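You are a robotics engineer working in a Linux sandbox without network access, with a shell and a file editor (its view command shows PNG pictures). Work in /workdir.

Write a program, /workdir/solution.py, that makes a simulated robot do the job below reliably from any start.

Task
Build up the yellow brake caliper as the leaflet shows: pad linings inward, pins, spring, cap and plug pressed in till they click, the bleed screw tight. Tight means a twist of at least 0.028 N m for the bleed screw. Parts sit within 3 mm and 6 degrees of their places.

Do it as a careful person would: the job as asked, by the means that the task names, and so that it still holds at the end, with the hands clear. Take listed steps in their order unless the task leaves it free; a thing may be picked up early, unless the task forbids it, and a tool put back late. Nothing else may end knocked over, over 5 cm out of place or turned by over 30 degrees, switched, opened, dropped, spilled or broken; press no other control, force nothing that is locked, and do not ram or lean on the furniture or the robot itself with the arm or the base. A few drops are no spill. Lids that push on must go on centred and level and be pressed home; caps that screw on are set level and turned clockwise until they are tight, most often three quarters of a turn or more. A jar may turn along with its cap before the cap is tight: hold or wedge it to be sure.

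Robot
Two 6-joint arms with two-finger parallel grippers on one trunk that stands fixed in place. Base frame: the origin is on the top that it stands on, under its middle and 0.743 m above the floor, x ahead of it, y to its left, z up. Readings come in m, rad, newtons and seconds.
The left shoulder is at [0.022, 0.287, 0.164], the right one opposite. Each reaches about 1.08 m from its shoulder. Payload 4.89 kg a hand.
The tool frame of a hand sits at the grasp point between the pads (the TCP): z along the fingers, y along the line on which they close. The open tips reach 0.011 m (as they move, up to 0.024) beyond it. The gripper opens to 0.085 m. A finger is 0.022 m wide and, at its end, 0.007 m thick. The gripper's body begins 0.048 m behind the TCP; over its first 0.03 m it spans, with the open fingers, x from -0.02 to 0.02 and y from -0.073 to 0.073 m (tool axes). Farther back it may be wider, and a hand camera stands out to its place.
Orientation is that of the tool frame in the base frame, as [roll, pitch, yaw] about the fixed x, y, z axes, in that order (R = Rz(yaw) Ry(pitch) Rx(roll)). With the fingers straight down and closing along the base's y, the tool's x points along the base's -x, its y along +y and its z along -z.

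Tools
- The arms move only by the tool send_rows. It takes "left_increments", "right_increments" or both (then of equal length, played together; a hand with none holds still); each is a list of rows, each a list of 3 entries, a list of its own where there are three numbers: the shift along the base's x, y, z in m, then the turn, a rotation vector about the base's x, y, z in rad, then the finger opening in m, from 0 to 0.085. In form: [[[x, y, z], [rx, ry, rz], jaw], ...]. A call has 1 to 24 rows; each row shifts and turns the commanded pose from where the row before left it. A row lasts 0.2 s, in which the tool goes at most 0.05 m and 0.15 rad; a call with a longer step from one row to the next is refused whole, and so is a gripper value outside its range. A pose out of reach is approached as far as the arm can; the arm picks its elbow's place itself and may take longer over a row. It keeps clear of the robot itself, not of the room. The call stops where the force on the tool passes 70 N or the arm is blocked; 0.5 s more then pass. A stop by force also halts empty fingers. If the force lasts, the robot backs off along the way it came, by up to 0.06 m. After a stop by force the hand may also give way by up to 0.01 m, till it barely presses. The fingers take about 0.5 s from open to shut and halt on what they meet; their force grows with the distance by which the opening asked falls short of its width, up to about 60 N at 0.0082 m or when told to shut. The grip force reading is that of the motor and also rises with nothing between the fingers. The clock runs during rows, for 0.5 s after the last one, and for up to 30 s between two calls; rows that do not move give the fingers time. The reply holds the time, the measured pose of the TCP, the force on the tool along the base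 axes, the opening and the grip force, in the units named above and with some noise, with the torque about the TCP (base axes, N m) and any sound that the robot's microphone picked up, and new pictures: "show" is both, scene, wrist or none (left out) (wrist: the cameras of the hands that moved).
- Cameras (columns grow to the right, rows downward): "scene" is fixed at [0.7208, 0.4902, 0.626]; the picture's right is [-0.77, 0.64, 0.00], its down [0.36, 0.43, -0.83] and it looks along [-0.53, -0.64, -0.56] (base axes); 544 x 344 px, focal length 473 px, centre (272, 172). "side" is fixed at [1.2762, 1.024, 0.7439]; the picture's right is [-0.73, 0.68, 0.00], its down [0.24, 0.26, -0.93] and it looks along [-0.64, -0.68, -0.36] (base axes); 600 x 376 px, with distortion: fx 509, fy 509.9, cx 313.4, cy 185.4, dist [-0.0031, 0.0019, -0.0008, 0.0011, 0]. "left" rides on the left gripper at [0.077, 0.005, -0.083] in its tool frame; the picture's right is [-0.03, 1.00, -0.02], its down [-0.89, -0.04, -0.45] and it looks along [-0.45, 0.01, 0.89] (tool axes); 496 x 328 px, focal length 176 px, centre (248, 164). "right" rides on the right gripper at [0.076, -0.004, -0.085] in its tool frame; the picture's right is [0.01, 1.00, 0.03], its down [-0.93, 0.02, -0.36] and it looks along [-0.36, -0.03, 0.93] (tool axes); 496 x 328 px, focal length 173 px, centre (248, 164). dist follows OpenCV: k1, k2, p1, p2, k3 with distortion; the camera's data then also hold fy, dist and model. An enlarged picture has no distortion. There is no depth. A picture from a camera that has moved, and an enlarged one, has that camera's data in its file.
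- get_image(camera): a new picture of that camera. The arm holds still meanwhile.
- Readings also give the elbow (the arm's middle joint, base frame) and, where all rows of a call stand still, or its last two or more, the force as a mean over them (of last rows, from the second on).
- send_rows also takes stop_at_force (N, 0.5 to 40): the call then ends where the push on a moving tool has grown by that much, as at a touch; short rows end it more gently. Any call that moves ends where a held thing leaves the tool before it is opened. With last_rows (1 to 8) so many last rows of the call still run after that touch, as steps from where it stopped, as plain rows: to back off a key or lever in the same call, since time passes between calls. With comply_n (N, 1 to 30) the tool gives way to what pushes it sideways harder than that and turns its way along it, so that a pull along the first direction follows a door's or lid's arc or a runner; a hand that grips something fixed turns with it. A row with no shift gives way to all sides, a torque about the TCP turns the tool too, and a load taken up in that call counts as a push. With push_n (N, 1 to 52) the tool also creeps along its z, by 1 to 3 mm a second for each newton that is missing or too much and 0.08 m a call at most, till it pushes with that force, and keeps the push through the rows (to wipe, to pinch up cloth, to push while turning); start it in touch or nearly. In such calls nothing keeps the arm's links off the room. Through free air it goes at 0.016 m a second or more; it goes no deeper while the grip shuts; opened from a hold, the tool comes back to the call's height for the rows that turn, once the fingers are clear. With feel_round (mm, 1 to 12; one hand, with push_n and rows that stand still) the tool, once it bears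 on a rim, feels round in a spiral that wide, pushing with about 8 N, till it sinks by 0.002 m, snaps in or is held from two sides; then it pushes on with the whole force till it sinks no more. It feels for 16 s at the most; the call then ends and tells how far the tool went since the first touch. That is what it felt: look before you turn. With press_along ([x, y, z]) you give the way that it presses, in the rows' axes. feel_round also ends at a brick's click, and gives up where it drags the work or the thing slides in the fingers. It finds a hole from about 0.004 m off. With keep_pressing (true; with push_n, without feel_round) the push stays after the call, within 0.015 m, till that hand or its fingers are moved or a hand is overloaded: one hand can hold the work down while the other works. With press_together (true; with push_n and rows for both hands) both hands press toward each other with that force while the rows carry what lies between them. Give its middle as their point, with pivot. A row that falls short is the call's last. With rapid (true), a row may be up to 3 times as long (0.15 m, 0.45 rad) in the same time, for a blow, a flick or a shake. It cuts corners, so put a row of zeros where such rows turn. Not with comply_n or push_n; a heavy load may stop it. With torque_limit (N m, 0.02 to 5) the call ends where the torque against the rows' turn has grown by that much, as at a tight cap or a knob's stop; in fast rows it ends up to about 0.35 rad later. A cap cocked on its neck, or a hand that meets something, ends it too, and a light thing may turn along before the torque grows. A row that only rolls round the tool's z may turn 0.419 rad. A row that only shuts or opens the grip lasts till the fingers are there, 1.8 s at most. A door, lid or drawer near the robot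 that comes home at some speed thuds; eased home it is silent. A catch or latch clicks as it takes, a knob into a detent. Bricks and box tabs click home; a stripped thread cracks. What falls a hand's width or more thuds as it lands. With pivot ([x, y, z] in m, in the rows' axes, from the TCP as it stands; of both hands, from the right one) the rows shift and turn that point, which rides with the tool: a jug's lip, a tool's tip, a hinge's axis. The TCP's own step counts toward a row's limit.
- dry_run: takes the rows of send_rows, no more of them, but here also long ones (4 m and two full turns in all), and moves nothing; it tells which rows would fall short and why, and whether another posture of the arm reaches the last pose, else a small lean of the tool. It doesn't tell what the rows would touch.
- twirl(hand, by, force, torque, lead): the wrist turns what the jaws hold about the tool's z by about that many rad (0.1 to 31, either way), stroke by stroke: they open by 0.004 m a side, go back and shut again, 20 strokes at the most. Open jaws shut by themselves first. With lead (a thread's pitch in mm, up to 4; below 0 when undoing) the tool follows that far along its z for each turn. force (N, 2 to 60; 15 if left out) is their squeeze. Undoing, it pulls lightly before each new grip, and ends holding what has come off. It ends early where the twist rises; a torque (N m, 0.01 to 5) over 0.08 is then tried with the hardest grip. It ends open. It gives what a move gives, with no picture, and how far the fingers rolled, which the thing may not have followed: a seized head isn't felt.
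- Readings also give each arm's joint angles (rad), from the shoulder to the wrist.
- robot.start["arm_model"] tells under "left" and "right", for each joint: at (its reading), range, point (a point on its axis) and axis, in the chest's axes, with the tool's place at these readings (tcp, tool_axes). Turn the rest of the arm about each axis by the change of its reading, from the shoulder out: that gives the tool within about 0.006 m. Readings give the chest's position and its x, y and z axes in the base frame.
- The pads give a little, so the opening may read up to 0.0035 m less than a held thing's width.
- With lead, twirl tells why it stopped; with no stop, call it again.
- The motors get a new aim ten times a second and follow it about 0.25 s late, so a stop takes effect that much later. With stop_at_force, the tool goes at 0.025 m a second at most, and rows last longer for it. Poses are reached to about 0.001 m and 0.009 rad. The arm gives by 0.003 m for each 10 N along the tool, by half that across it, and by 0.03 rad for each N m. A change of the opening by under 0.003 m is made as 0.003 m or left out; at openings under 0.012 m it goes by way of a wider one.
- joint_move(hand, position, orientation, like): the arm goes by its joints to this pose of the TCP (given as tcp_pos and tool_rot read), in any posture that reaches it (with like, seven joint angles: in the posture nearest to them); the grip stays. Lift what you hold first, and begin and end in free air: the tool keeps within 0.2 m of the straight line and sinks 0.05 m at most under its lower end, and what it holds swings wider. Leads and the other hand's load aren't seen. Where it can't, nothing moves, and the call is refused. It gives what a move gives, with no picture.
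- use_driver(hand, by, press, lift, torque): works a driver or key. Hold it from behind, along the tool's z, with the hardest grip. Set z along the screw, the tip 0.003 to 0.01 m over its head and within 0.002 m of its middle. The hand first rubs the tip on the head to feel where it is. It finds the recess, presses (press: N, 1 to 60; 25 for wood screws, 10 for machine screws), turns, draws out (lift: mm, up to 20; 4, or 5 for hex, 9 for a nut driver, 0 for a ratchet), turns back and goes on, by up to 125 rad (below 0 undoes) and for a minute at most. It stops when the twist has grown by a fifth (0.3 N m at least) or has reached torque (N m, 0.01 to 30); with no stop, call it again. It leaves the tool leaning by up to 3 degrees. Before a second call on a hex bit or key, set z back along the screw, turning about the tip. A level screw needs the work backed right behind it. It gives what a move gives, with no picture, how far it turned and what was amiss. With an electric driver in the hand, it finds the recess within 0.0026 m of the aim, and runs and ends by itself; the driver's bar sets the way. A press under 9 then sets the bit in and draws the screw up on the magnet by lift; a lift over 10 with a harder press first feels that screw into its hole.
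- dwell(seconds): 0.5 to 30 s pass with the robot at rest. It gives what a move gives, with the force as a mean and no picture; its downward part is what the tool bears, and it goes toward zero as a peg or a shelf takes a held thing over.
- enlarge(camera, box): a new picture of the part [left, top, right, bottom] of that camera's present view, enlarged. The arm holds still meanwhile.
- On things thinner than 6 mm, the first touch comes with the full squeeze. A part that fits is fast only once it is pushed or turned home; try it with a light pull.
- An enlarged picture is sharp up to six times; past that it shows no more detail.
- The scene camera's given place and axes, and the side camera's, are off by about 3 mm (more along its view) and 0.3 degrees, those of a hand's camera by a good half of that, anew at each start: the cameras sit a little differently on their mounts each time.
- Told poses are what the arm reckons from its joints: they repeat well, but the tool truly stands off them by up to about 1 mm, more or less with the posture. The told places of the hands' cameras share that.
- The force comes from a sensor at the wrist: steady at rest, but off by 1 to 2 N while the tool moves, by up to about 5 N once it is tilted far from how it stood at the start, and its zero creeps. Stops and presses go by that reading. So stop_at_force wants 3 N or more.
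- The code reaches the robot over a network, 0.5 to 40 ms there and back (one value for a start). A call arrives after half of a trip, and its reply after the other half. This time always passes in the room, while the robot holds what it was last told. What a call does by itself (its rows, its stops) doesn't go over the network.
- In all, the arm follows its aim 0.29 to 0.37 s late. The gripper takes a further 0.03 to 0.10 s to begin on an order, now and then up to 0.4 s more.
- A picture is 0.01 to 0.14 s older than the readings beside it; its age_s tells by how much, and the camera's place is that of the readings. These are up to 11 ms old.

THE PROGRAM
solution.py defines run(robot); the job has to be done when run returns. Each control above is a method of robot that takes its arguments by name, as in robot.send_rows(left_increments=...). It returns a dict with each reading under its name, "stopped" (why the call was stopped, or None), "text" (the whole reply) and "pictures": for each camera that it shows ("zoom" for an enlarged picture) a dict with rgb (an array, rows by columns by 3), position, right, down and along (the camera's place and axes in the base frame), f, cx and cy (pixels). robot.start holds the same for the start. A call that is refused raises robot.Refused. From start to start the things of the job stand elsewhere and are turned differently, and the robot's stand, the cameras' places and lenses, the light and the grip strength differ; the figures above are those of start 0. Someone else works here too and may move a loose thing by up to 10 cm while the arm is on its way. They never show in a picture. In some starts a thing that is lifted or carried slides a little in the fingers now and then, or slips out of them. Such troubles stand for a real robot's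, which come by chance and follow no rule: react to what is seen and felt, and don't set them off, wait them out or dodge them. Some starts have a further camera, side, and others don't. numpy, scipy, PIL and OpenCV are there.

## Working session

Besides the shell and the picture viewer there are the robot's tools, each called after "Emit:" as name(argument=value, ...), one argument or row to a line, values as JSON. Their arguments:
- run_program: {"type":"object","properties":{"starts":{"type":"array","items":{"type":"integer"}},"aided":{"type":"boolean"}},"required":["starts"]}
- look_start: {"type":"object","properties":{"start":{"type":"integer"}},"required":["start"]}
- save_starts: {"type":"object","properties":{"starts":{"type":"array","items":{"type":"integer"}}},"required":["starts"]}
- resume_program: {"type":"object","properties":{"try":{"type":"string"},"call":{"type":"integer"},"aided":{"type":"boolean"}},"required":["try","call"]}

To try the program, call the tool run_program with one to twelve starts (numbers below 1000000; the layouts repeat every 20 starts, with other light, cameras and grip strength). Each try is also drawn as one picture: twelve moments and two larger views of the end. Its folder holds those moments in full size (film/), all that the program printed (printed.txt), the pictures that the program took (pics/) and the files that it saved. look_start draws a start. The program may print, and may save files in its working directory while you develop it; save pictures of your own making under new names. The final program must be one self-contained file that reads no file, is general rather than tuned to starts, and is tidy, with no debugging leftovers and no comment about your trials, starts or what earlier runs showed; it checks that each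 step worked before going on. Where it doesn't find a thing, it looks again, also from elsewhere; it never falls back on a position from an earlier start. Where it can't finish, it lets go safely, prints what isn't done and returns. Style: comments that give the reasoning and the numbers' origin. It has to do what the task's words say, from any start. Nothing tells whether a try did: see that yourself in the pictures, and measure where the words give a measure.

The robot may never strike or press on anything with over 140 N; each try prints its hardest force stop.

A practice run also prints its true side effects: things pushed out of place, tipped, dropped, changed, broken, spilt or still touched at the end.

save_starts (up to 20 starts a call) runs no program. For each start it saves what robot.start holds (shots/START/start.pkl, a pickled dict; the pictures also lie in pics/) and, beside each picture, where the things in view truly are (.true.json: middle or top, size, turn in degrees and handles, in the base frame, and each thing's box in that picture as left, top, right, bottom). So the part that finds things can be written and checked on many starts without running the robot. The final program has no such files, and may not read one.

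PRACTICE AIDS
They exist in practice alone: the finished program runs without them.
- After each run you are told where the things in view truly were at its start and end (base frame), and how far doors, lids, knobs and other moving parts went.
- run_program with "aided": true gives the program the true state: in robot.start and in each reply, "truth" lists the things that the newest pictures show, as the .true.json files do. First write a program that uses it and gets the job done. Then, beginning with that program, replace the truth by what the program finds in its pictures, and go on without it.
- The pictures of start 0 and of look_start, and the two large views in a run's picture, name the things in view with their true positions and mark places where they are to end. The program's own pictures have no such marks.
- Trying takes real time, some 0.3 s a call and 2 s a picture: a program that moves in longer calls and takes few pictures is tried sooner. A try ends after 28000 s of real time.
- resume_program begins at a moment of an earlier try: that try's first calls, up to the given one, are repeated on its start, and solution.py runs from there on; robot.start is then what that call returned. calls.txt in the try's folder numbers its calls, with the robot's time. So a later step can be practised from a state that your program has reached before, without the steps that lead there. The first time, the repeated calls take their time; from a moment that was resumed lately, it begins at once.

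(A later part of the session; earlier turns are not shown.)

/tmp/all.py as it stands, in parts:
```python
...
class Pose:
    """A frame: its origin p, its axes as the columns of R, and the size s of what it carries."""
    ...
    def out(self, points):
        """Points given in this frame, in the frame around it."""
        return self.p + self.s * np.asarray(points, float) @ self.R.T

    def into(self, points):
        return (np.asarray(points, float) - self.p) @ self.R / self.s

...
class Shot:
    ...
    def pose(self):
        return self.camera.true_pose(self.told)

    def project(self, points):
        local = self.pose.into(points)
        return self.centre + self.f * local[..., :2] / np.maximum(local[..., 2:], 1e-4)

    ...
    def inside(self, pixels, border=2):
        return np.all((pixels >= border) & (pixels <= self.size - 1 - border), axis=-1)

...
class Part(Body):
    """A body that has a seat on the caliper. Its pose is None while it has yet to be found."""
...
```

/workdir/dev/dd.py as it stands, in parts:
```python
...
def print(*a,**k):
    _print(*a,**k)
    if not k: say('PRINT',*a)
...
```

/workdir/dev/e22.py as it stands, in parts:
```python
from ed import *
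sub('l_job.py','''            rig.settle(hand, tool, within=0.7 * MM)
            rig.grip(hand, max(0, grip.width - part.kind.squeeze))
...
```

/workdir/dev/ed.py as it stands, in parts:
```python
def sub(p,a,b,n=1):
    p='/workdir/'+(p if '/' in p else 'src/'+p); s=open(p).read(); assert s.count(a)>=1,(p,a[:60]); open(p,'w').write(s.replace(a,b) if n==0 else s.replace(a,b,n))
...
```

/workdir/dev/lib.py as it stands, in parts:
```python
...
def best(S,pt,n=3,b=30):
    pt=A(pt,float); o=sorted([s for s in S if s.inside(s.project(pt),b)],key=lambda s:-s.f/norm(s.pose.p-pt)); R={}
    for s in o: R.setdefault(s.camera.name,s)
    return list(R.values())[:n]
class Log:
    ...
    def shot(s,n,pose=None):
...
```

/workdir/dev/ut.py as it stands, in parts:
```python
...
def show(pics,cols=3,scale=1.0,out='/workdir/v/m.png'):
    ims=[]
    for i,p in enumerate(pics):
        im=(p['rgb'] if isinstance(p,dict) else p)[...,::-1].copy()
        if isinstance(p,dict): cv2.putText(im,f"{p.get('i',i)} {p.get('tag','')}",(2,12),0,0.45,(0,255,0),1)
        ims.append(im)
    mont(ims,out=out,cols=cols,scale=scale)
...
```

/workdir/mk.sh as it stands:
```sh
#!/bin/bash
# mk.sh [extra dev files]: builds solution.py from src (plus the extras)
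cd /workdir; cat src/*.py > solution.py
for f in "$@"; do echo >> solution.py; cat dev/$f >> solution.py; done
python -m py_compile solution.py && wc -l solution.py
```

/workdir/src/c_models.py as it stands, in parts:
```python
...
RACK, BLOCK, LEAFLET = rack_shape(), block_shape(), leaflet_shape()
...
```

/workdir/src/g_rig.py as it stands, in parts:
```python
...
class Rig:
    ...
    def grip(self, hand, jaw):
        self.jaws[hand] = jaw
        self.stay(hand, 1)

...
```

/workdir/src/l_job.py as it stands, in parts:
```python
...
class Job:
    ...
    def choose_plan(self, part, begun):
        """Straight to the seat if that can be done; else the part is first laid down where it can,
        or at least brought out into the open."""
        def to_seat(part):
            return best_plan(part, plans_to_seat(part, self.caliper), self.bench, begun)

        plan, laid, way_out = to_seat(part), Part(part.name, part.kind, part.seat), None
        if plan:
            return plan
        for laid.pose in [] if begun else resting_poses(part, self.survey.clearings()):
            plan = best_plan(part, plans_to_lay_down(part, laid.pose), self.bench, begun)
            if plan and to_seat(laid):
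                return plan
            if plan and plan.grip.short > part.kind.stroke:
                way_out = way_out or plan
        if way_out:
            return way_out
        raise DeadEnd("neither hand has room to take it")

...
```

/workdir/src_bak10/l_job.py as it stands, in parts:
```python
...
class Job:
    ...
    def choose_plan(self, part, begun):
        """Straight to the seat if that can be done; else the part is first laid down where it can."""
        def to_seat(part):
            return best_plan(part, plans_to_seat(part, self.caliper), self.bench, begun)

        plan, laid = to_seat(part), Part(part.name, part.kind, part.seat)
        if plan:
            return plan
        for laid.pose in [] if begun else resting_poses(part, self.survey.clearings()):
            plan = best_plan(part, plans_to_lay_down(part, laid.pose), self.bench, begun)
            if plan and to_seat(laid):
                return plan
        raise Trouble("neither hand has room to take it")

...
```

```bash
cd /workdir/dev && python - <<'E'
from ed import *
sub('l_job.py','''        """Straight to the seat if that can be done; else the part is first laid down where it can,
        or at least brought out into the open."""
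''','''        """Straight to the seat if that can be done; else the part is first laid down where it can."""
''')
sub('l_job.py','plan, laid, way_out = to_seat(part), Part(part.name, part.kind, part.seat), None','plan, laid = to_seat(part), Part(part.name, part.kind, part.seat)')
sub('l_job.py','''            if plan and plan.grip.short > part.kind.stroke:
                way_out = way_out or plan
        if way_out:
            return way_out
''','')
E
cd .. && ./mk.sh && python dev/lint.py; cat src/a_head.py src/g_rig.py; sed -n 1,150p src/k_survey.py
```

```text
2313 solution.py
undefined []
unused [] []
"""Builds up the yellow brake caliper: pads, pins, spring, bleed screw, inlet plug, dust cap."""
import collections
import contextlib
import copy
import functools
import itertools
import math

import cv2
import numpy as np
from scipy.spatial import ConvexHull, cKDTree
from scipy.spatial.distance import cdist
from scipy.spatial.transform import Rotation

MM = 0.001
DEG = math.pi / 180
X, Y, Z = np.eye(3)
ZERO = np.zeros(3)
HANDS = ("left", "right")
OTHER = {"left": "right", "right": "left"}


class Trouble(Exception):
    """A step did not work out as it should; the text says what was seen or felt."""


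class OutOfReach(Trouble):
    """An arm cannot get to where it is wanted. Nothing has been touched."""


class DeadEnd(Trouble):
    """A part is not to be seen, or not to be got at. Only a second look may change that."""


# A picture that shows too little of a thing can also leave the arithmetic with nothing to work on.
MISHAPS = (Trouble, ValueError, IndexError)


# ---------------------------------------------------------------------------------------------
# Poses
# ---------------------------------------------------------------------------------------------

def norm(v):
    return float(np.linalg.norm(v))


def unit(v):
    return v / np.maximum(np.linalg.norm(v, axis=-1, keepdims=True), 1e-12)


def wrap(angle):
    return (angle + math.pi) % (2 * math.pi) - math.pi


def turn(vector):
    """The matrix of a rotation vector."""
    return cv2.Rodrigues(np.asarray(vector, float))[0]


def turn_between(first, second):
    """The rotation vector, about the base's axes, that takes one orientation into the other."""
    return Rotation.from_matrix(second @ first.T).as_rotvec()


class Pose:
    """A frame: its origin p, its axes as the columns of R, and the size s of what it carries."""

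    def __init__(self, p=ZERO, R=np.eye(3), s=1.0):
        self.p, self.R, self.s = np.array(p, float), np.array(R, float), float(s)

    def __matmul__(self, inner):
        return Pose(self.out(inner.p), self.R @ inner.R, self.s * inner.s)

    def out(self, points):
        """Points given in this frame, in the frame around it."""
        return self.p + self.s * np.asarray(points, float) @ self.R.T

    def into(self, points):
        return (np.asarray(points, float) - self.p) @ self.R / self.s

    def inverse(self):
        return Pose(self.into(ZERO), self.R.T, 1 / self.s)

    def shifted(self, by):
        return Pose(self.p + by, self.R, self.s)

    @property
    def yaw(self):
        return math.atan2(self.R[1, 0], self.R[0, 0])

    @property
    def lean(self):
        """The angle between this frame's z and the vertical."""
        return math.acos(np.clip(self.R[2, 2], -1, 1))


def upright(p, yaw, s=1.0):
    return Pose(p, turn(yaw * Z), s)


def pointing_down(yaw):
    """The tool's axes with the fingers straight down and the camera's side facing along yaw."""
    return turn(yaw * Z) @ np.diag([1.0, -1.0, -1.0])


# ---------------------------------------------------------------------------------------------
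# The robot's controls
# ---------------------------------------------------------------------------------------------

WIDE_OPEN, MOST_ROWS = 0.085, 24
ROW_SHIFT, ROW_TURN = 0.04, 0.14  # a little under what one row may take
GIVE = 0.3 * MM                   # how far the arm gives along the tool for each newton


class Rig:
    """The robot, with its latest readings and whether it has heard a click."""

    def __init__(self, robot):
        self.robot, self.readings, self.clicked = robot, robot.start, False
        self.pictures = robot.start["pictures"]
        self.cameras = {name: Camera(name, picture) for name, picture in self.pictures.items()}
        self.first_shots = [Shot(self.cameras[name], picture, robot.start)
                            for name, picture in self.pictures.items()]
        self.mounts = {shot.camera.name: self.tool(shot.camera.name).inverse() @ shot.told
                       for shot in self.first_shots if shot.camera.name in HANDS}
        self.jaws = {hand: min(self.gap(hand), WIDE_OPEN) for hand in HANDS}
        self.tares = {hand: ZERO for hand in HANDS}

    def ask(self, control, **arguments):
        """The reply of a control."""
        try:
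            return getattr(self.robot, control)(**arguments)
        except self.robot.Refused as refusal:
            raise Trouble(f"the robot refused: {refusal}") from refusal

    def call(self, control, **arguments):
        """Runs a control that moves; returns why it was stopped, or None."""
        self.readings = self.ask(control, **arguments)
        self.clicked |= any(sound in str(self.readings.get("heard")) for sound in ("snap", "click"))
        return self.readings["stopped"]

    def tool(self, hand):
        return tool_pose(self.readings, hand)

    def gap(self, hand):
        return self.readings[f"{hand}_finger_gap"]

    def force(self, hand):
        return np.array(self.readings.get(f"{hand}_mean force", self.readings[f"{hand}_contact_force"]))

    def tare(self, hand):
        self.stay(hand, 2)
        self.tares[hand] = self.force(hand)

    def load(self, hand):
        """The force that has come onto the tool since it was last tared."""
        return self.force(hand) - self.tares[hand]

    def twist(self, hand):
        """The torque that resists a clockwise roll. One reading is off by up to 0.03 N m, hence five."""
        torques = []
        for _ in range(5):
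            self.call("dwell", seconds=0.5)
            torques.append(self.readings[f"{hand}_torque"])
        return -np.mean(torques, 0) @ self.tool(hand).R[:, 2]

    def shot(self, name):
        return Shot(self.cameras[name], self.ask("get_image", camera=name)["pictures"][name], self.readings)

    def close_ups(self, names, points, margin, covers=()):
        """Enlarged pictures of the points and so much around them, from those of the cameras that
        have a good part of them in view."""
        shots = []
        for name in names:
            camera = self.cameras[name]
            view = Shot(camera, self.pictures[name], self.readings)
            if name in HANDS:
                view.told = self.tool(name) @ self.mounts[name]
            if view.shows(points, covers).mean() < 0.2:
                continue
            pixels = view.project(points).clip(0, camera.size)
            span = np.ptp(pixels, axis=0) + 2 * margin * view.scale(points.mean(0))
            half = camera.size / 2 * np.clip((span / camera.size).max(), 1 / 6, 0.98)
            middle = np.clip((pixels.min(0) + pixels.max(0)) / 2, half, camera.size - half)
            reply = self.ask("enlarge", camera=name, box=[*(middle - half).tolist(), *(middle + half).tolist()])
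            shots.append(Shot(camera, reply["pictures"]["zoom"], self.readings))
        return shots

    def rows(self, hand, poses, pace=ROW_SHIFT, spin_pace=ROW_TURN):
        rows, last = [], self.tool(hand)
        for pose in poses:
            shift, spin = pose.p - last.p, turn_between(last.R, pose.R)
            count = max(1, math.ceil(norm(shift) / pace), math.ceil(norm(spin) / spin_pace))
            rows += [[(shift / count).tolist(), (spin / count).tolist(), float(self.jaws[hand])]] * count
            last = pose
        return rows

    def reaches(self, hand, poses):
        """Whether the arm can pass through the poses without meeting a joint's stop or the robot."""
        some = poses[::-math.ceil(len(poses) / MOST_ROWS)][::-1]
        reply = self.ask("dry_run", **{f"{hand}_increments": self.rows(hand, some, math.inf, math.inf)})
        return not any("fall short" in key for key in reply)

    def move(self, hand, *poses, pace=ROW_SHIFT, spin_pace=ROW_TURN, **limits):
        """Goes through the poses in straight lines; returns why it was stopped, or None."""
        rows = self.rows(hand, poses, pace, spin_pace)
        for at in range(0, len(rows), MOST_ROWS):
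            stopped = self.call("send_rows", **{f"{hand}_increments": rows[at:at + MOST_ROWS]}, **limits)
            if stopped:
                return stopped
        return None

    def shift(self, hand, by, **options):
        return self.move(hand, self.tool(hand).shifted(by), **options)

    def roll(self, hand, angle, spin_pace, lead=0.0, **limits):
        """Rolls the tool about its z, and advances it by lead for each turn."""
        goal = self.tool(hand) @ upright(lead * angle / math.tau * Z, angle)
        return self.move(hand, goal, spin_pace=spin_pace, **limits)

    def ease(self, hand):
        """Takes the load off the tool, a little less each time than the arm is said to give."""
        for _ in range(6):
            load, along = self.load(hand), self.tool(hand).R[:, 2]
            if norm(load) < 5:
                break
            self.shift(hand, GIVE * (0.7 * load + 0.3 * (load @ along) * along))

    def stay(self, hand, rows, **options):
        return self.move(hand, *[self.tool(hand)] * rows, **options)

    def grip(self, hand, jaw):
        self.jaws[hand] = jaw
        self.stay(hand, 1)

    def settle(self, hand, pose, point=ZERO, within=0.5 * MM):
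        """Brings the tool, and above all that point of its frame, exactly to a pose nearby. The
        joints stick and slip by about 1 mm, so each round makes up only a part of the miss."""
        for share in (1, 0.7, 0.6, 0.6, 0.5, 0.5, 0.5):
            now = self.tool(hand)
            miss, spin = pose.out(point) - now.out(point), turn_between(now.R, pose.R)
            if norm(miss) < within and norm(spin) < 0.008:
                break
            axes = turn(share * spin) @ now.R
            stopped = self.move(hand, Pose(now.out(point) + share * miss - axes @ point, axes), pace=0.015)
            if stopped:
                raise Trouble(stopped)


# ---------------------------------------------------------------------------------------------
# Finding the things
# ---------------------------------------------------------------------------------------------

WORK_RADIUS = 0.6  # the job's things stand round the caliper; what is further off is another's

# A place where a loose part may lie. promise: how well its outline fits there. points: the foot of
# the camera's ray to it. reach: how far from there it may be. ground: the colour of what it would
# lie on. ways: for each way that it can lie, its poses all round.
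Site = collections.namedtuple("Site", "promise points reach ground ways")


class Survey:
    """Finds the things on the bench and keeps their places up to date."""

    def __init__(self, bench, parts):
        self.bench, self.rig, self.parts = bench, bench.rig, parts
        self.caliper, self.leaflet, self.block, self.rack = self.large = [
            Body(shape, None) for shape in (CALIPER, LEAFLET, BLOCK, RACK)]
        bench.things = self.large + parts
        self.wide_shots = [shot for shot in self.rig.first_shots if shot.camera.name != "side"]
        self.caliper_shots = []
        self.calibrated = set()

    def look_around(self):
        """Finds the large things. Till then the arms only draw back, rise and roll."""
        wanted = ((self.caliper, YELLOW), (self.leaflet, PAPER), (self.block, WOOD), (self.rack, WOOD))
        for furthest, height, rolls in ((0.45, 0.5, (-1.5, -2.85)), (0.35, 0.62, (-2.2, 0)), (0.27, 0.42, (-1, -2))):
            for roll in rolls:
                for hand in HANDS:
                    swing, reach, _, _ = bearings(hand, self.wide_shots[0].tools[hand])
                    goal = held_out(hand, swing, np.clip(reach - 0.04, 0.22, furthest), height, roll)
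                    self.rig.move(hand, *swung(hand, self.rig.tool(hand), goal))
                self.wide_shots += [self.rig.shot(hand) for hand in HANDS]
            self.wide_shots.append(self.rig.shot("scene"))
            if all(thing.pose or self.find_upright(thing, colour) for thing, colour in wanted):
                return
        raise Trouble("the caliper, the leaflet, the block and the rack were not all found")

    def candidates(self, shape, colour, count):
        """Poses on the bench where the colours suggest such a thing."""
        places = ColourMap(self.wide_shots, self.bench.height).places(
            shape, colour, self.bench.size, [thing for thing in self.large if thing.pose])
        return itertools.islice((pose for pose in itertools.islice(places, 40) if self.is_near(pose.p)), count)

    def is_near(self, place):
        return not on_a_foot(place) and (not self.caliper.pose or norm(place - self.caliper.pose.p) < WORK_RADIUS)

    def find_upright(self, thing, colour):
        """Tries the likely places of a thing with close-ups from all cameras, where they stand."""
        shape, others, found = thing.shape, self.bench.others(thing), []
        # The caliper tells the bench's height and the size; only the leaflet has a size of its own.
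        doubts = doubt(0.01, 0.004 if shape is CALIPER else 0.001, 0, 0.1, 0.04 * (shape in (CALIPER, LEAFLET)))
        for guess in self.candidates(shape, colour, 5):
            if thing is self.leaflet:
                shots = self.wide_shots[-8:]
                poses = [pose for size in (0.95, 1, 1.06)
                         for pose in spun(Pose(guess.p, guess.R, size), range(-12, 13, 4))]
            else:
                shots = self.rig.close_ups(self.rig.cameras, guess.out(shape.skin[::20]), 0.05, others)
                poses = spun(guess, np.arange(0, 180, 7.5))
            body = match_among(shape, poses, shots, 0.02 + shape.radius / 8, doubts, others)
            right_way_round(body, shots, doubts, others)
            if thing is self.caliper:
                calibrated_fit(body, shots + self.wide_shots, doubts, others)
            found.append((body, shots))
            if body.match > (LIKELY if thing is self.caliper else SURE):
                break
        best, shots = max(found, key=lambda entry: entry[0].match, default=(thing, []))
        if best.match < LIKELY:
            return False
        thing.pose = best.pose
        if thing is self.caliper:
            self.bench.height, self.bench.size, self.caliper_shots = thing.pose.p[2], thing.pose.s, shots
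            balance(thing, shots, others)
            right_way_round(thing, shots, doubts, others)
        if thing is self.rack:
            self.sort_out(thing, shots)  # the pads stand tall enough to be in an arm's way
        return True

    def calibrate(self, hand):
        """Looks at the caliper from three sides and at the hand's own fingers. That gives the true
        seat of its camera, and the caliper's place and size to about half a millimetre."""
        bench, rig, caliper = self.bench, self.rig, self.caliper
        if hand in self.calibrated:
            return
        # A sideways step gives the depth, a half turn the camera's own offset.
        poses = [pose for roll, aside in ((-1.5, 0.09), (-1.5, -0.09), (1.5, 0.09))
                 for pose in sorted(bench.viewpoints(hand, caliper.pose.p, aside),
                                    key=lambda pose: abs(Posture(hand, pose).roll - roll) + 10 * pose.p[2])[:1]]
        bench.make_way(hand, poses)
        rig.grip(hand, WIDE_OPEN)
        shots = []
        for pose in poses:
            bench.travel(hand, pose)
            shots += rig.close_ups([hand], caliper.pose.out(CALIPER.skin[::20]), 5 * MM)
        pads = box((-0.011, 0.011), (-0.05, 0.05), (-0.027, 0.011))
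        shots += rig.close_ups([hand], rig.tool(hand).out(pads), 4 * MM)
        doubts = doubt(0.01, 0.01, 0.001, 0.05, 0.03)
        self.caliper_shots += shots
        calibrated_fit(caliper, self.caliper_shots, doubts, bench.others(caliper))
        if judge(caliper, shots, bench.others()) < LIKELY:
            raise Trouble("the caliper does not show clearly from close by")
        self.calibrated.add(hand)
        balance(caliper, shots, bench.others(caliper))
        rise = caliper.pose.p[2] - bench.height
        bench.height, bench.size = caliper.pose.p[2], caliper.pose.s
        for thing in bench.others(caliper, self.leaflet):
            thing.pose = Pose(thing.pose.p + rise * Z, thing.pose.R, bench.size)

    def sort_out(self, holder, shots):
        """Looks in a holder's places for those of its parts that have yet to be seen."""
        for part in self.parts:
            shape, homes, play = HOMES.get(part.shape, (None,) * 3)
            if shape is not holder.shape or part.pose:
                continue
            if homes:
                poses = [holder.pose @ home for home in homes]
                enough = SURE if part.traces else 0.3 if part.shape is PAD else LIKELY
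                points = np.vstack([pose.out(part.shape.patch.corners) for pose in poses])
                closer = self.rig.close_ups([shot.camera.name for shot in shots], points, play)
                body = self.best_of(part, poses, play, closer or shots)
                # One that has fallen beside its place lies lower than it seems to.
                is_home = body.pose and min(norm(body.pose.p - pose.p) for pose in poses) < play + 4 * MM
                body.match *= part.trust(body) if is_home else 0
            else:
                body, enough = self.spot(part, shots[0]), PLAIN
            part.pose = body.pose if body.match >= enough else None

    def best_of(self, part, poses, reach, shots):
        """The best match for a part so far round some poses."""
        others, doubts = self.bench.others(part), doubt(3 * MM, 0.4 * MM, 0.003, 0.1)
        body = match_among(part.shape, poses, shots, reach, doubts, others, part.colour)
        if body.pose:
            body.match *= self.colour_weight(part, body, shots)
        return body

    def colour_weight(self, part, body, shots):
        """A match for a part counts for half where its colour does not show."""
        if not part.colour:
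            return 1
        return min(1, 0.5 + 1.7 * max(tint(body, shot, part.colour, self.bench.others(part)) for shot in shots))

    def confirm(self, part, shots):
        """Whether a part still lies where it was seen, give or take a few mm; measures it anew."""
        poses = spun(part.pose, (-20, 0, 20) if part.shape is SCREW else (0,))
        body = max((self.best_of(part, poses, reach, shots) for reach in (0, 5 * MM)), key=lambda body: body.match)
        if body.match >= LIKELY:
            part.pose = body.pose
        return body.match >= LIKELY
```

```bash
cd /workdir && sed -n 214,306p src/k_survey.py; grep -n -i "start [0-9]\|trial\|earlier\|debug\|open(\|pickle\|truth\|TODO\|print(" solution.py
```

```text
    def in_hole(self, part, shots, likely=()):
        """The best match for a part that sits in the caliper, at a likely pose or anywhere along its
        way in: the fingers may have slid along it, and a click takes it in by itself."""
        backs = np.arange(0, part.kind.stroke, 5 * MM)
        return self.settled(part, [*likely, *(on_way(part, part.seat, self.caliper, back) for back in backs)], shots)

    def settled(self, part, poses, shots):
        """Fits a part that sits in its hole, from several first poses; the first is the likeliest.
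        The hole holds it sideways but lets it tilt: a pin that is half out droops by some 4 degrees."""
        kind, caliper = part.kind, self.caliper.pose
        mouth = Pose(caliper.out(part.seat.out(kind.nose) - (kind.stroke - 6 * MM) * kind.way), caliper.R)
        play = 2 * MM if part.shape in (PAD, SPRING) else 0.3 * MM
        spin = 0.1 if part.shape is SCREW else 0.02
        doubts = np.array([*np.maximum(play, 3 * MM * np.abs(kind.way)), 0.04, 0.04, spin, 0])
        turns = {PIN: [ZERO, 4 * X], SCREW: [ZERO, -20 * Z, 20 * Z]}.get(part.shape, [ZERO])
        bodies = [Body(part.shape, tipped(pose, mouth, by)) for pose in poses for by in turns]
        for body in bodies:
            fit(body, shots, doubts, NEAR, self.bench.others(part), hinge=mouth)
            if part.shape in (PLUG, CAP):  # the bare boss and screw have much the same outlines
                body.match *= self.colour_weight(part, body, shots)
        # A pose that is mostly hidden matches too easily, so the number of edge points counts as well.
        return max(bodies, key=lambda body: (
            body.match + 0.15 * math.log1p(body.points) + 0.04 * (body in bodies[:len(turns)])))

    def follow(self, holder, shots):
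        """Measures a holder again, as someone may have moved it along with what is on it."""
        before, others = holder.pose, self.bench.others(holder)
        riders = [part for part in others if part in self.parts and
                  np.all(np.abs(before.into(part.pose.p)[:2]) < holder.shape.corners.max(0)[:2])]
        doubts, near = doubt(5 * MM, 0.3 * MM, 0, 0.05), Body(holder.shape, before)
        if fit(near, shots, doubts, NEAR, others) < LIKELY and near.points > 100:
            near = match_among(holder.shape, spun(before, range(-40, 41, 5)), shots, 0.11, doubts, self.large[:2])
        if near.match > LIKELY and near.points > 100:
            holder.pose = near.pose
            for part in riders:
                part.pose = holder.pose @ before.inverse() @ part.pose

    def places_for(self, part):
        """Where to look: where it last was, in its holder, where its colour shows, round the caliper."""
        yield from part.traces[:2]
        yield from (holder.pose.p for holder in self.large if holder.shape is HOMES.get(part.shape, [None])[0])
        yield from (place + 0.13 * way for place in part.traces[:1] for way in (X, -X, Y, -Y))
        self.wide_shots += [self.rig.shot(name) for name in (*HANDS, "scene")]
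        since_moved = self.wide_shots[-3:] if part.traces else self.wide_shots
        specks = ColourMap(since_moved, self.bench.height).specks(part.kind.colour, self.large)
        yield from itertools.islice(filter(self.is_near, itertools.islice(specks, 20)), 3)
        yield from (self.caliper.pose.out((x, y, 0)) for x in (-0.2, 0.2, 0, -0.4, 0.4) for y in (0.12, -0.08))

    def find(self, part):
        """Looks for a part from above, place after place, till it is sure or has looked everywhere."""
        seen, found = [], [Body(part.shape, None)]
        for place in self.places_for(part):
            place = place * (1, 1, 0) + self.bench.height * Z
            under_leaflet = LEAFLET.clearance(self.leaflet.pose.into([place])) < 0.01
            if under_leaflet or any(norm(place - other) < 0.04 for other in seen):
                continue
            seen.append(place)
            for shot in self.bench.look_at(place, 0.12):
                for holder in (self.block, self.rack):
                    if norm(holder.pose.p - place) < 0.2:
                        self.follow(holder, [shot])
                        self.sort_out(holder, [shot])
                if part.pose:
                    return
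                if part.traces and norm(self.caliper.pose.p - place) < 0.12:
                    seated = (self.caliper.pose @ part.seat).out(part.shape.skin)
                    found.append(self.in_hole(part, self.close_look(shot.camera.name, seated, part.kind.stroke)))
                if found[-1].match < PLAIN:
                    found.append(self.spot(part, shot))
            # Two fair matches at one place count for as much as a plain one.
            fair = [body.pose.p for body in found if body.match > (LIKELY + SURE) / 2]
            if found[-1].match > PLAIN or any(norm(a - b) < 3 * MM for a, b in itertools.combinations(fair, 2)):
                break
        best = max(found, key=lambda body: body.match)
        if best.match < LIKELY:
            raise DeadEnd("it was not found")
        part.pose = best.pose

    def tell_ends(self, cap):
        """Settles which way round the cap lies. Its ends have the same outline, but the open one is
        half as bright in the middle as on its rim, or less; the closed one is even."""
        shots = self.rig.close_ups([self.bench.busy], cap.pose.out(CAP.skin), 8 * MM)
        if not shots or abs(unit(cap.pose.into(shots[0].pose.p))[2]) < 0.45:
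            self.bench.look_at(cap.pose.out(0.16 * Z), 0.05)
            shots = self.rig.close_ups([self.bench.busy], cap.pose.out(CAP.skin), 8 * MM)
        if shots and self.confirm(cap, shots):
            shot, top_shows = shots[0], cap.pose.into(shots[0].pose.p)[2] > 0
            end = ZERO if top_shows else -CAP_LENGTH * Z
            rings = (cap.pose.out(MM * circle(end, 2, radius)) for radius in (2.4, 5.2))
            middle, rim = (np.median(sample(shot.smooth(0.7)[0], shot.project(ring))) for ring in rings)
            if (middle < 0.7 * rim) == top_shows:
                cap.pose = cap.pose @ at(0, 0, -CAP_LENGTH, 0, 180 * Y)

1981:                print(f"{part.name}: {trouble}")
2312:        print(f"Stopped: {trouble}. Not fitted:", ", ".join(part.name for part in job.parts[len(job.done):]))
```

```bash
cd /workdir/dev && grep -n "LEAFLET" ../src/c_models.py; cat > t53.py <<'E'
from lib import *
ims=[]
for s in range(200,212):
    L=Log(f'049_start{s}')
    k=max((i for i,f in enumerate(L.F) if f['shape']=='LEAFLET'),key=lambda i:L.F[i]['match'])
    P=Pose(*L.F[k]['pose']); C=LEAFLET.corners; hx=C[:,0].max(); hy=C[:,1].max(); hz=C[:,2].max(); best=(0,None)
    for n in range(len(L.S)):
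        if n>14: break
        sh=L.shot(n)
        for sd in (-1,1):
            q=P.out([(sd*hx,0,hz),(-sd*hx,0,hz),(-sd*hx,sd*hy,0),(sd*hx,sd*hy,0)])
            nrm=P.R@(0,sd*hz,hy)
            if (sh.pose.p-q.mean(0))@nrm<=0 or (sh.pose.into(q)[:,2]<0.05).any(): continue
            cal=[Pose(*f['pose']) for f in L.F if f['shape']=='CALIPER'][-1]
            if (cal.p-P.p)@nrm<0: continue
            px=sh.project(q).astype(np.float32)
            if sh.inside(px,-15).sum()<4: continue
            a=cv2.contourArea(px)
            if a>best[0]: best=(a,cv2.warpPerspective(sh.rgb.astype(np.uint8),cv2.getPerspectiveTransform(px,np.float32([(0,0),(400,0),(400,260),(0,260)])),(400,260),flags=cv2.INTER_CUBIC))
    if best[1] is not None: ims.append(best[1])
show(ims,3); print(len(ims))
E
python t53.py
```

```text
113:RACK, BLOCK, LEAFLET = rack_shape(), block_shape(), leaflet_shape()
12
```

View /workdir/v/m.png

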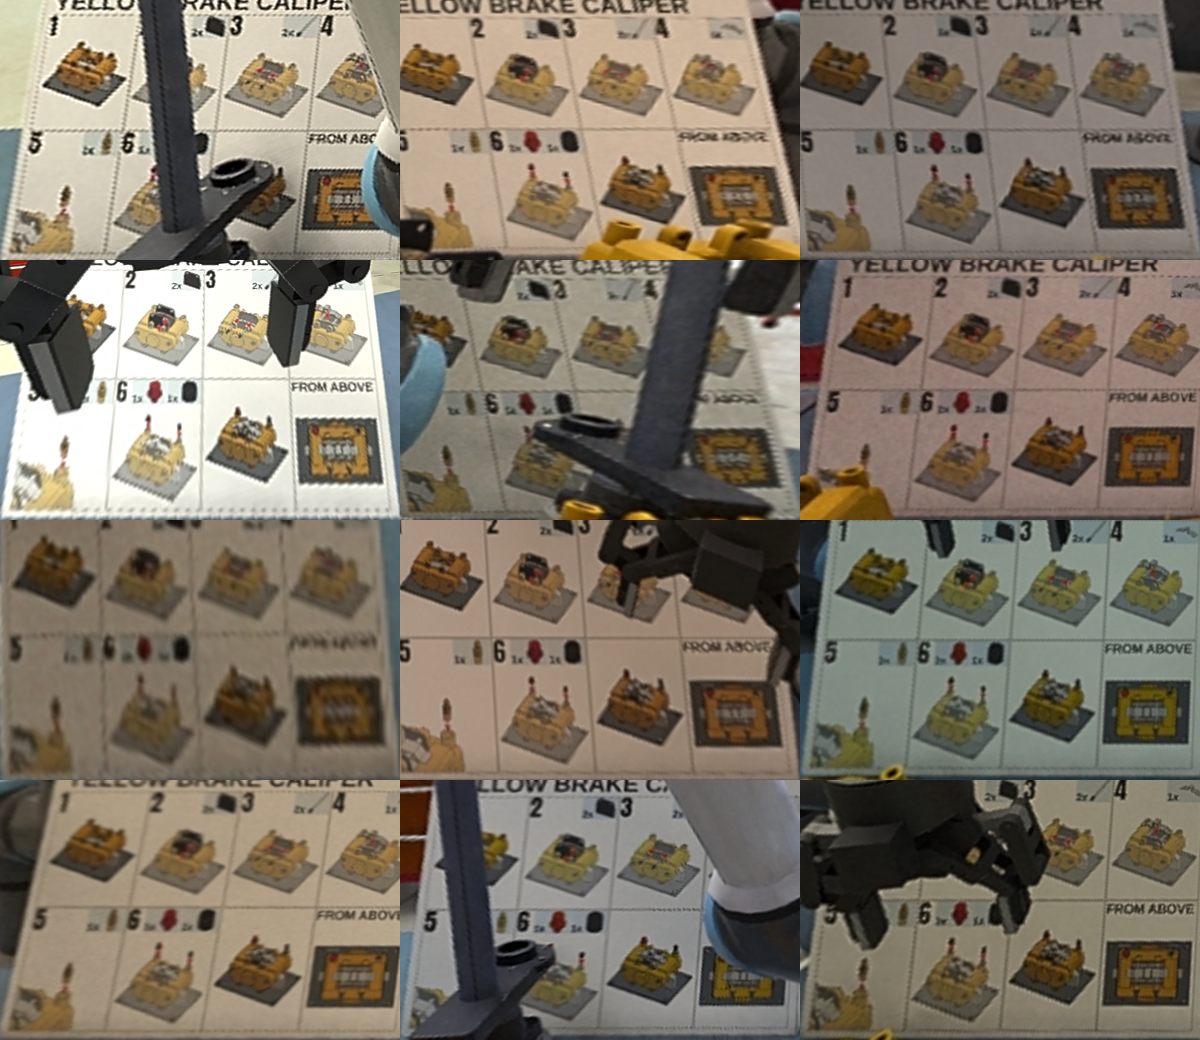

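Emit:
run_program(
  starts=[212,213,214,215,216,217,218,219,220,221],
)

```text
start 212: the program ran to its end; ended at 502 s after 422 calls; force stops 0; side effects: none; picture: runs/051_start212/film.png
truly, at the start (base frame, m): caliper pad middle [0.526, -0.31, 0.046], turned 82.0 degrees; caliper pad middle [0.459, -0.301, 0.046], turned 82.0 degrees; pad pin middle [0.496, 0.098, 0.029], turned 117.0 degrees; pad pin middle [0.474, 0.14, 0.029], turned 117.0 degrees; pad spring middle [0.332, -0.318, 0.01], turned 81.0 degrees; bleed screw middle [0.409, 0.16, 0.021], turned 135.0 degrees; dust cap middle [0.47, 0.167, 0.023], turned -22.0 degrees; inlet plug middle [0.386, 0.203, 0.018], turned 63.0 degrees; pad rack middle [0.493, -0.306, 0.011], turned 82.0 degrees; small parts block middle [0.458, 0.159, 0.013], turned 117.0 degrees
truly, at the end (base frame, m): caliper pad middle [0.454, -0.09, 0.065], turned 97.0 degrees; caliper pad middle [0.492, -0.086, 0.065], turned -84.0 degrees; pad pin middle [0.478, -0.065, 0.093], turned 96.0 degrees; pad pin middle [0.482, -0.111, 0.093], turned 97.0 degrees; pad spring middle [0.473, -0.089, 0.103], turned 96.0 degrees; bleed screw middle [0.424, -0.04, 0.104], turned -133.0 degrees; dust cap middle [0.424, -0.04, 0.116], turned -31.0 degrees; inlet plug middle [0.435, -0.147, 0.101], turned 42.0 degrees
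first pin: it is no longer where it was seen

start 213: the program ran to its end; ended at 590 s after 490 calls; force stops 0; side effects: none; picture: runs/051_start213/film.png
truly, at the start (base frame, m): caliper pad middle [0.17, 0.236, 0.042], turned 77.0 degrees; caliper pad middle [0.235, 0.222, 0.042], turned 77.0 degrees; pad pin middle [0.127, -0.155, 0.024], turned -126.0 degrees; pad pin middle [0.1, -0.194, 0.024], turned -126.0 degrees; pad spring middle [0.337, 0.197, 0.006], turned -103.0 degrees; bleed screw middle [0.111, -0.261, 0.016], turned -93.0 degrees; dust cap middle [0.041, -0.194, 0.019], turned 105.0 degrees; inlet plug middle [0.083, -0.3, 0.014], turned 51.0 degrees; leaflet middle [0.404, -0.134, 0.117], turned -74.0 degrees; brake cleaner can middle [0.629, 0.516, 0.093], turned -87.0 degrees
truly, at the end (base frame, m): caliper pad middle [0.158, 0.053, 0.061], turned -95.0 degrees; caliper pad middle [0.12, 0.057, 0.061], turned 85.0 degrees; pad pin middle [0.135, 0.078, 0.088], turned -95.0 degrees; pad pin middle [0.131, 0.032, 0.088], turned -95.0 degrees; pad spring middle [0.14, 0.055, 0.098], turned -95.0 degrees; bleed screw middle [0.179, -0.002, 0.099], turned -61.0 degrees; dust cap middle [0.179, -0.002, 0.111], turned 116.0 degrees; inlet plug middle [0.188, 0.104, 0.096], turned 79.0 degrees

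start 214: the program ran to its end; ended at 536 s after 452 calls; force stops 0; side effects: none; picture: runs/051_start214/film.png
truly, at the start (base frame, m): caliper pad middle [0.523, -0.248, 0.049], turned 66.0 degrees; caliper pad middle [0.462, -0.221, 0.049], turned 66.0 degrees; pad pin middle [0.419, 0.177, 0.031], turned 60.0 degrees; pad pin middle [0.443, 0.218, 0.031], turned 60.0 degrees; pad spring middle [0.378, -0.22, 0.013], turned 101.0 degrees; bleed screw middle [0.424, 0.284, 0.023], turned -19.0 degrees; dust cap middle [0.494, 0.238, 0.026], turned 46.0 degrees; inlet plug middle [0.448, 0.325, 0.021], turned 86.0 degrees; small parts block middle [0.45, 0.242, 0.016], turned 60.0 degrees; pad rack middle [0.493, -0.235, 0.014], turned 66.0 degrees; leaflet middle [0.161, 0.028, 0.124], turned 89.0 degrees
truly, at the end (base frame, m): caliper pad middle [0.488, -0.025, 0.068], turned -88.0 degrees; caliper pad middle [0.451, -0.027, 0.068], turned 92.0 degrees; pad pin middle [0.476, -0.048, 0.095], turned 93.0 degrees; pad pin middle [0.474, -0.003, 0.095], turned 92.0 degrees; pad spring middle [0.469, -0.026, 0.105], turned 92.0 degrees; bleed screw middle [0.423, 0.026, 0.106], turned 169.0 degrees; dust cap middle [0.423, 0.026, 0.118], turned 48.0 degrees; inlet plug middle [0.427, -0.081, 0.103], turned 57.0 degrees
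first pin: stopped in row 6 (right hand): the held thing left the tool; the commanded pose is now the measured one

start 215: the program ran to its end; ended at 546 s after 423 calls; force stops 0; side effects: none; picture: runs/051_start215/film.png
truly, at the start (base frame, m): caliper pad middle [0.393, -0.305, 0.05], turned 78.0 degrees; caliper pad middle [0.327, -0.29, 0.05], turned 78.0 degrees; pad pin middle [0.404, 0.104, 0.032], turned 60.0 degrees; pad pin middle [0.428, 0.146, 0.032], turned 60.0 degrees; pad spring middle [0.227, -0.276, 0.013], turned 74.0 degrees; bleed screw middle [0.41, 0.213, 0.024], turned 74.0 degrees; dust cap middle [0.462, 0.183, 0.027], turned -84.0 degrees; inlet plug middle [0.434, 0.255, 0.021], turned -110.0 degrees; pad rack middle [0.36, -0.298, 0.014], turned 78.0 degrees; small parts block middle [0.436, 0.17, 0.016], turned 60.0 degrees; leaflet middle [0.208, 0.006, 0.127], turned 89.0 degrees
truly, at the end (base frame, m): caliper pad middle [0.43, -0.115, 0.069], turned -90.0 degrees; caliper pad middle [0.392, -0.114, 0.069], turned 89.0 degrees; pad pin middle [0.416, -0.138, 0.097], turned 89.0 degrees; pad pin middle [0.418, -0.091, 0.097], turned 90.0 degrees; pad spring middle [0.41, -0.114, 0.107], turned 89.0 degrees; bleed screw middle [0.366, -0.059, 0.108], turned -117.0 degrees; dust cap middle [0.366, -0.059, 0.12], turned -99.0 degrees; inlet plug middle [0.365, -0.168, 0.105], turned -169.0 degrees

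start 216: the program ran to its end; ended at 580 s after 439 calls; force stops 0; side effects: none; picture: runs/051_start216/film.png
truly, at the start (base frame, m): caliper pad middle [0.461, -0.414, 0.044], turned 76.0 degrees; caliper pad middle [0.394, -0.397, 0.044], turned 76.0 degrees; pad pin middle [0.508, 0.031, 0.026], turned 62.0 degrees; pad pin middle [0.531, 0.074, 0.026], turned 62.0 degrees; pad spring middle [0.293, -0.36, 0.007], turned 102.0 degrees; bleed screw middle [0.51, 0.142, 0.018], turned -51.0 degrees; dust cap middle [0.555, 0.09, 0.021], turned 157.0 degrees; inlet plug middle [0.534, 0.185, 0.015], turned 0.0 degrees; pad rack middle [0.428, -0.406, 0.008], turned 76.0 degrees; small parts block middle [0.537, 0.099, 0.01], turned 62.0 degrees; leaflet middle [0.217, -0.005, 0.129], turned 75.0 degrees
truly, at the end (base frame, m): caliper pad middle [0.509, -0.155, 0.064], turned -97.0 degrees; caliper pad middle [0.47, -0.151, 0.064], turned 83.0 degrees; pad pin middle [0.493, -0.177, 0.092], turned 83.0 degrees; pad pin middle [0.498, -0.13, 0.092], turned 83.0 degrees; pad spring middle [0.489, -0.153, 0.102], turned 83.0 degrees; bleed screw middle [0.451, -0.093, 0.103], turned -89.0 degrees; dust cap middle [0.451, -0.093, 0.116], turned 131.0 degrees; inlet plug middle [0.437, -0.202, 0.1], turned -37.0 degrees

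start 217: the program ran to its end; ended at 619 s after 481 calls; force stops 0; side effects: none; picture: runs/051_start217/film.png
truly, at the start (base frame, m): caliper pad middle [0.534, -0.303, 0.047], turned 113.0 degrees; caliper pad middle [0.473, -0.328, 0.047], turned 113.0 degrees; pad pin middle [0.524, 0.083, 0.029], turned 121.0 degrees; pad pin middle [0.5, 0.123, 0.029], turned 121.0 degrees; pad spring middle [0.271, -0.294, 0.011], turned 126.0 degrees; bleed screw middle [0.435, 0.139, 0.022], turned 71.0 degrees; dust cap middle [0.495, 0.155, 0.024], turned -11.0 degrees; inlet plug middle [0.411, 0.179, 0.019], turned -136.0 degrees; small parts block middle [0.483, 0.14, 0.014], turned 121.0 degrees; pad rack middle [0.503, -0.315, 0.012], turned 113.0 degrees; leaflet middle [0.225, 0.054, 0.123], turned 86.0 degrees
truly, at the end (base frame, m): caliper pad middle [0.49, -0.091, 0.065], turned -85.0 degrees; caliper pad middle [0.454, -0.094, 0.065], turned 95.0 degrees; pad pin middle [0.48, -0.115, 0.092], turned 95.0 degrees; pad pin middle [0.475, -0.07, 0.092], turned 95.0 degrees; pad spring middle [0.471, -0.093, 0.102], turned 95.0 degrees; bleed screw middle [0.424, -0.044, 0.103], turned 129.0 degrees; dust cap middle [0.424, -0.044, 0.115], turned -10.0 degrees; inlet plug middle [0.433, -0.149, 0.1], turned -162.0 degrees
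dust cap: the fingers missed it
dust cap: it is no longer where it was seen

start 218: the program ran to its end; ended at 555 s after 434 calls; force stops 0; side effects: none; picture: runs/051_start218/film.png
truly, at the start (base frame, m): caliper pad middle [0.525, -0.376, 0.04], turned -81.0 degrees; caliper pad middle [0.46, -0.386, 0.04], turned -81.0 degrees; pad pin middle [0.546, 0.103, 0.023], turned 75.0 degrees; pad pin middle [0.558, 0.148, 0.023], turned 75.0 degrees; pad spring middle [0.332, -0.355, 0.005], turned 94.0 degrees; bleed screw middle [0.524, 0.206, 0.015], turned -67.0 degrees; dust cap middle [0.595, 0.198, 0.018], turned -100.0 degrees; inlet plug middle [0.537, 0.251, 0.013], turned -65.0 degrees; small parts block middle [0.559, 0.172, 0.008], turned 75.0 degrees; pad rack middle [0.493, -0.38, 0.006], turned 99.0 degrees; leaflet middle [0.299, -0.012, 0.12], turned 80.0 degrees
truly, at the end (base frame, m): caliper pad middle [0.48, -0.146, 0.059], turned 86.0 degrees; caliper pad middle [0.517, -0.149, 0.059], turned -94.0 degrees; pad pin middle [0.504, -0.171, 0.086], turned 86.0 degrees; pad pin middle [0.506, -0.126, 0.086], turned 86.0 degrees; pad spring middle [0.498, -0.148, 0.095], turned 86.0 degrees; bleed screw middle [0.459, -0.093, 0.096], turned 32.0 degrees; dust cap middle [0.459, -0.093, 0.108], turned -138.0 degrees; inlet plug middle [0.452, -0.197, 0.094], turned -113.0 degrees

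start 219: the program ran to its end; ended at 716 s after 561 calls; force stops 0; side effects: none; picture: runs/051_start219/film.png
truly, at the start (base frame, m): caliper pad middle [0.123, 0.279, 0.046], turned 81.0 degrees; caliper pad middle [0.189, 0.269, 0.046], turned 81.0 degrees; pad pin middle [0.115, -0.146, 0.028], turned -126.0 degrees; pad pin middle [0.088, -0.185, 0.028], turned -126.0 degrees; pad spring middle [0.263, 0.106, 0.01], turned -94.0 degrees; bleed screw middle [0.099, -0.251, 0.021], turned -116.0 degrees; dust cap middle [0.031, -0.193, 0.023], turned 76.0 degrees; inlet plug middle [0.072, -0.29, 0.018], turned 130.0 degrees; leaflet middle [0.423, -0.178, 0.131], turned -110.0 degrees; brake cleaner can middle [0.643, 0.477, 0.111], turned -88.0 degrees
truly, at the end (base frame, m): caliper pad middle [0.122, 0.032, 0.065], turned 84.0 degrees; caliper pad middle [0.159, 0.029, 0.065], turned -97.0 degrees; pad pin middle [0.137, 0.053, 0.092], turned -96.0 degrees; pad pin middle [0.132, 0.008, 0.092], turned -96.0 degrees; pad spring middle [0.14, 0.03, 0.101], turned -96.0 degrees; bleed screw middle [0.178, -0.027, 0.102], turned 88.0 degrees; dust cap middle [0.178, -0.027, 0.114], turned 84.0 degrees; inlet plug middle [0.189, 0.078, 0.1], turned 159.0 degrees
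first pin: the caliper does not show clearly from close by

start 220: the program ran to its end; ended at 575 s after 444 calls; force stops 0; side effects: none; picture: runs/051_start220/film.png
truly, at the start (base frame, m): caliper pad middle [0.265, -0.225, 0.045], turned -86.0 degrees; caliper pad middle [0.201, -0.229, 0.045], turned -86.0 degrees; pad pin middle [0.221, 0.107, 0.028], turned 101.0 degrees; pad pin middle [0.212, 0.152, 0.028], turned 101.0 degrees; pad spring middle [0.107, -0.207, 0.01], turned 99.0 degrees; bleed screw middle [0.157, 0.189, 0.02], turned -94.0 degrees; dust cap middle [0.242, 0.215, 0.023], turned 118.0 degrees; inlet plug middle [0.149, 0.234, 0.018], turned -12.0 degrees
truly, at the end (base frame, m): caliper pad middle [0.183, -0.048, 0.063], turned -88.0 degrees; caliper pad middle [0.146, -0.049, 0.063], turned 92.0 degrees; pad pin middle [0.171, -0.07, 0.09], turned 92.0 degrees; pad pin middle [0.169, -0.026, 0.09], turned 92.0 degrees; pad spring middle [0.164, -0.048, 0.099], turned 92.0 degrees; bleed screw middle [0.12, 0.002, 0.1], turned -97.0 degrees; dust cap middle [0.12, 0.002, 0.112], turned 105.0 degrees; inlet plug middle [0.124, -0.102, 0.097], turned 6.0 degrees

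start 221: the program ran to its end; ended at 525 s after 408 calls; force stops 0; side effects: none; picture: runs/051_start221/film.png
truly, at the start (base frame, m): caliper pad middle [0.505, -0.252, 0.044], turned 100.0 degrees; caliper pad middle [0.437, -0.264, 0.044], turned 100.0 degrees; pad pin middle [0.455, 0.154, 0.026], turned 91.0 degrees; pad pin middle [0.455, 0.203, 0.026], turned 91.0 degrees; pad spring middle [0.358, -0.312, 0.007], turned 87.0 degrees; bleed screw middle [0.404, 0.251, 0.018], turned 59.0 degrees; dust cap middle [0.471, 0.238, 0.021], turned 76.0 degrees; inlet plug middle [0.403, 0.3, 0.015], turned -172.0 degrees; small parts block middle [0.448, 0.227, 0.01], turned 91.0 degrees; pad rack middle [0.471, -0.258, 0.008], turned 100.0 degrees
truly, at the end (base frame, m): caliper pad middle [0.483, -0.054, 0.064], turned 97.0 degrees; caliper pad middle [0.521, -0.049, 0.064], turned -83.0 degrees; pad pin middle [0.51, -0.075, 0.092], turned 97.0 degrees; pad pin middle [0.505, -0.028, 0.092], turned 97.0 degrees; pad spring middle [0.502, -0.052, 0.102], turned 97.0 degrees; bleed screw middle [0.45, -0.003, 0.103], turned 13.0 degrees; dust cap middle [0.45, -0.003, 0.115], turned 52.0 degrees; inlet plug middle [0.463, -0.112, 0.1], turned 165.0 degrees
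```

```bash
cd /workdir && cp solution.py dev/final051.txt; ls runs/051_start219; tail -5 runs/051_start219/calls.txt | cut -c1-250; python - <<'E'
import cv2,numpy as np
ims=[cv2.resize(cv2.imread(f'runs/051_start{s}/film.png')[400:600,960:],(400,250),interpolation=cv2.INTER_CUBIC) for s in range(212,222)]
import glob
ims=[cv2.resize(cv2.imread(sorted(glob.glob(f'runs/051_start{s}/film/*'))[11]),(400,250),interpolation=cv2.INTER_AREA) for s in range(212,222)]
ims+= [ims[0]*0]*2
cv2.imwrite('v/m.png',np.vstack([np.hstack(ims[i:i+4]) for i in (0,4,8)]))
E
```

```text
calls.txt
film
film.png
pics
printed.txt
solution.py
557 706.5 s enlarge
558 707.0 s dry_run
559 710.9 s send_rows
560 711.0 s dry_run
561 715.9 s send_rows
```

View /workdir/v/m.png

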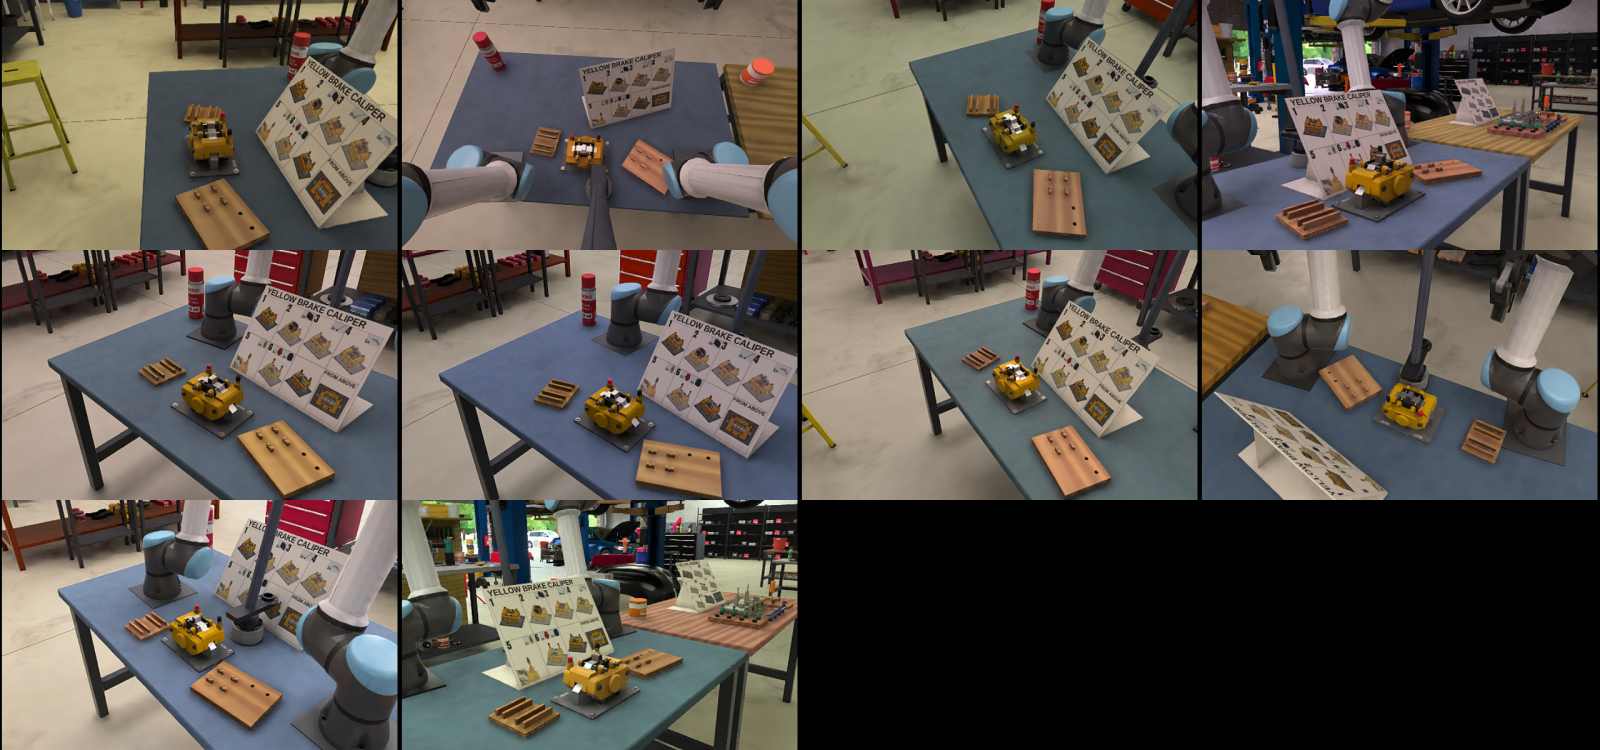

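```bash
cd /workdir && ./mk.sh debug.py
```

```text
2379 solution.py
```

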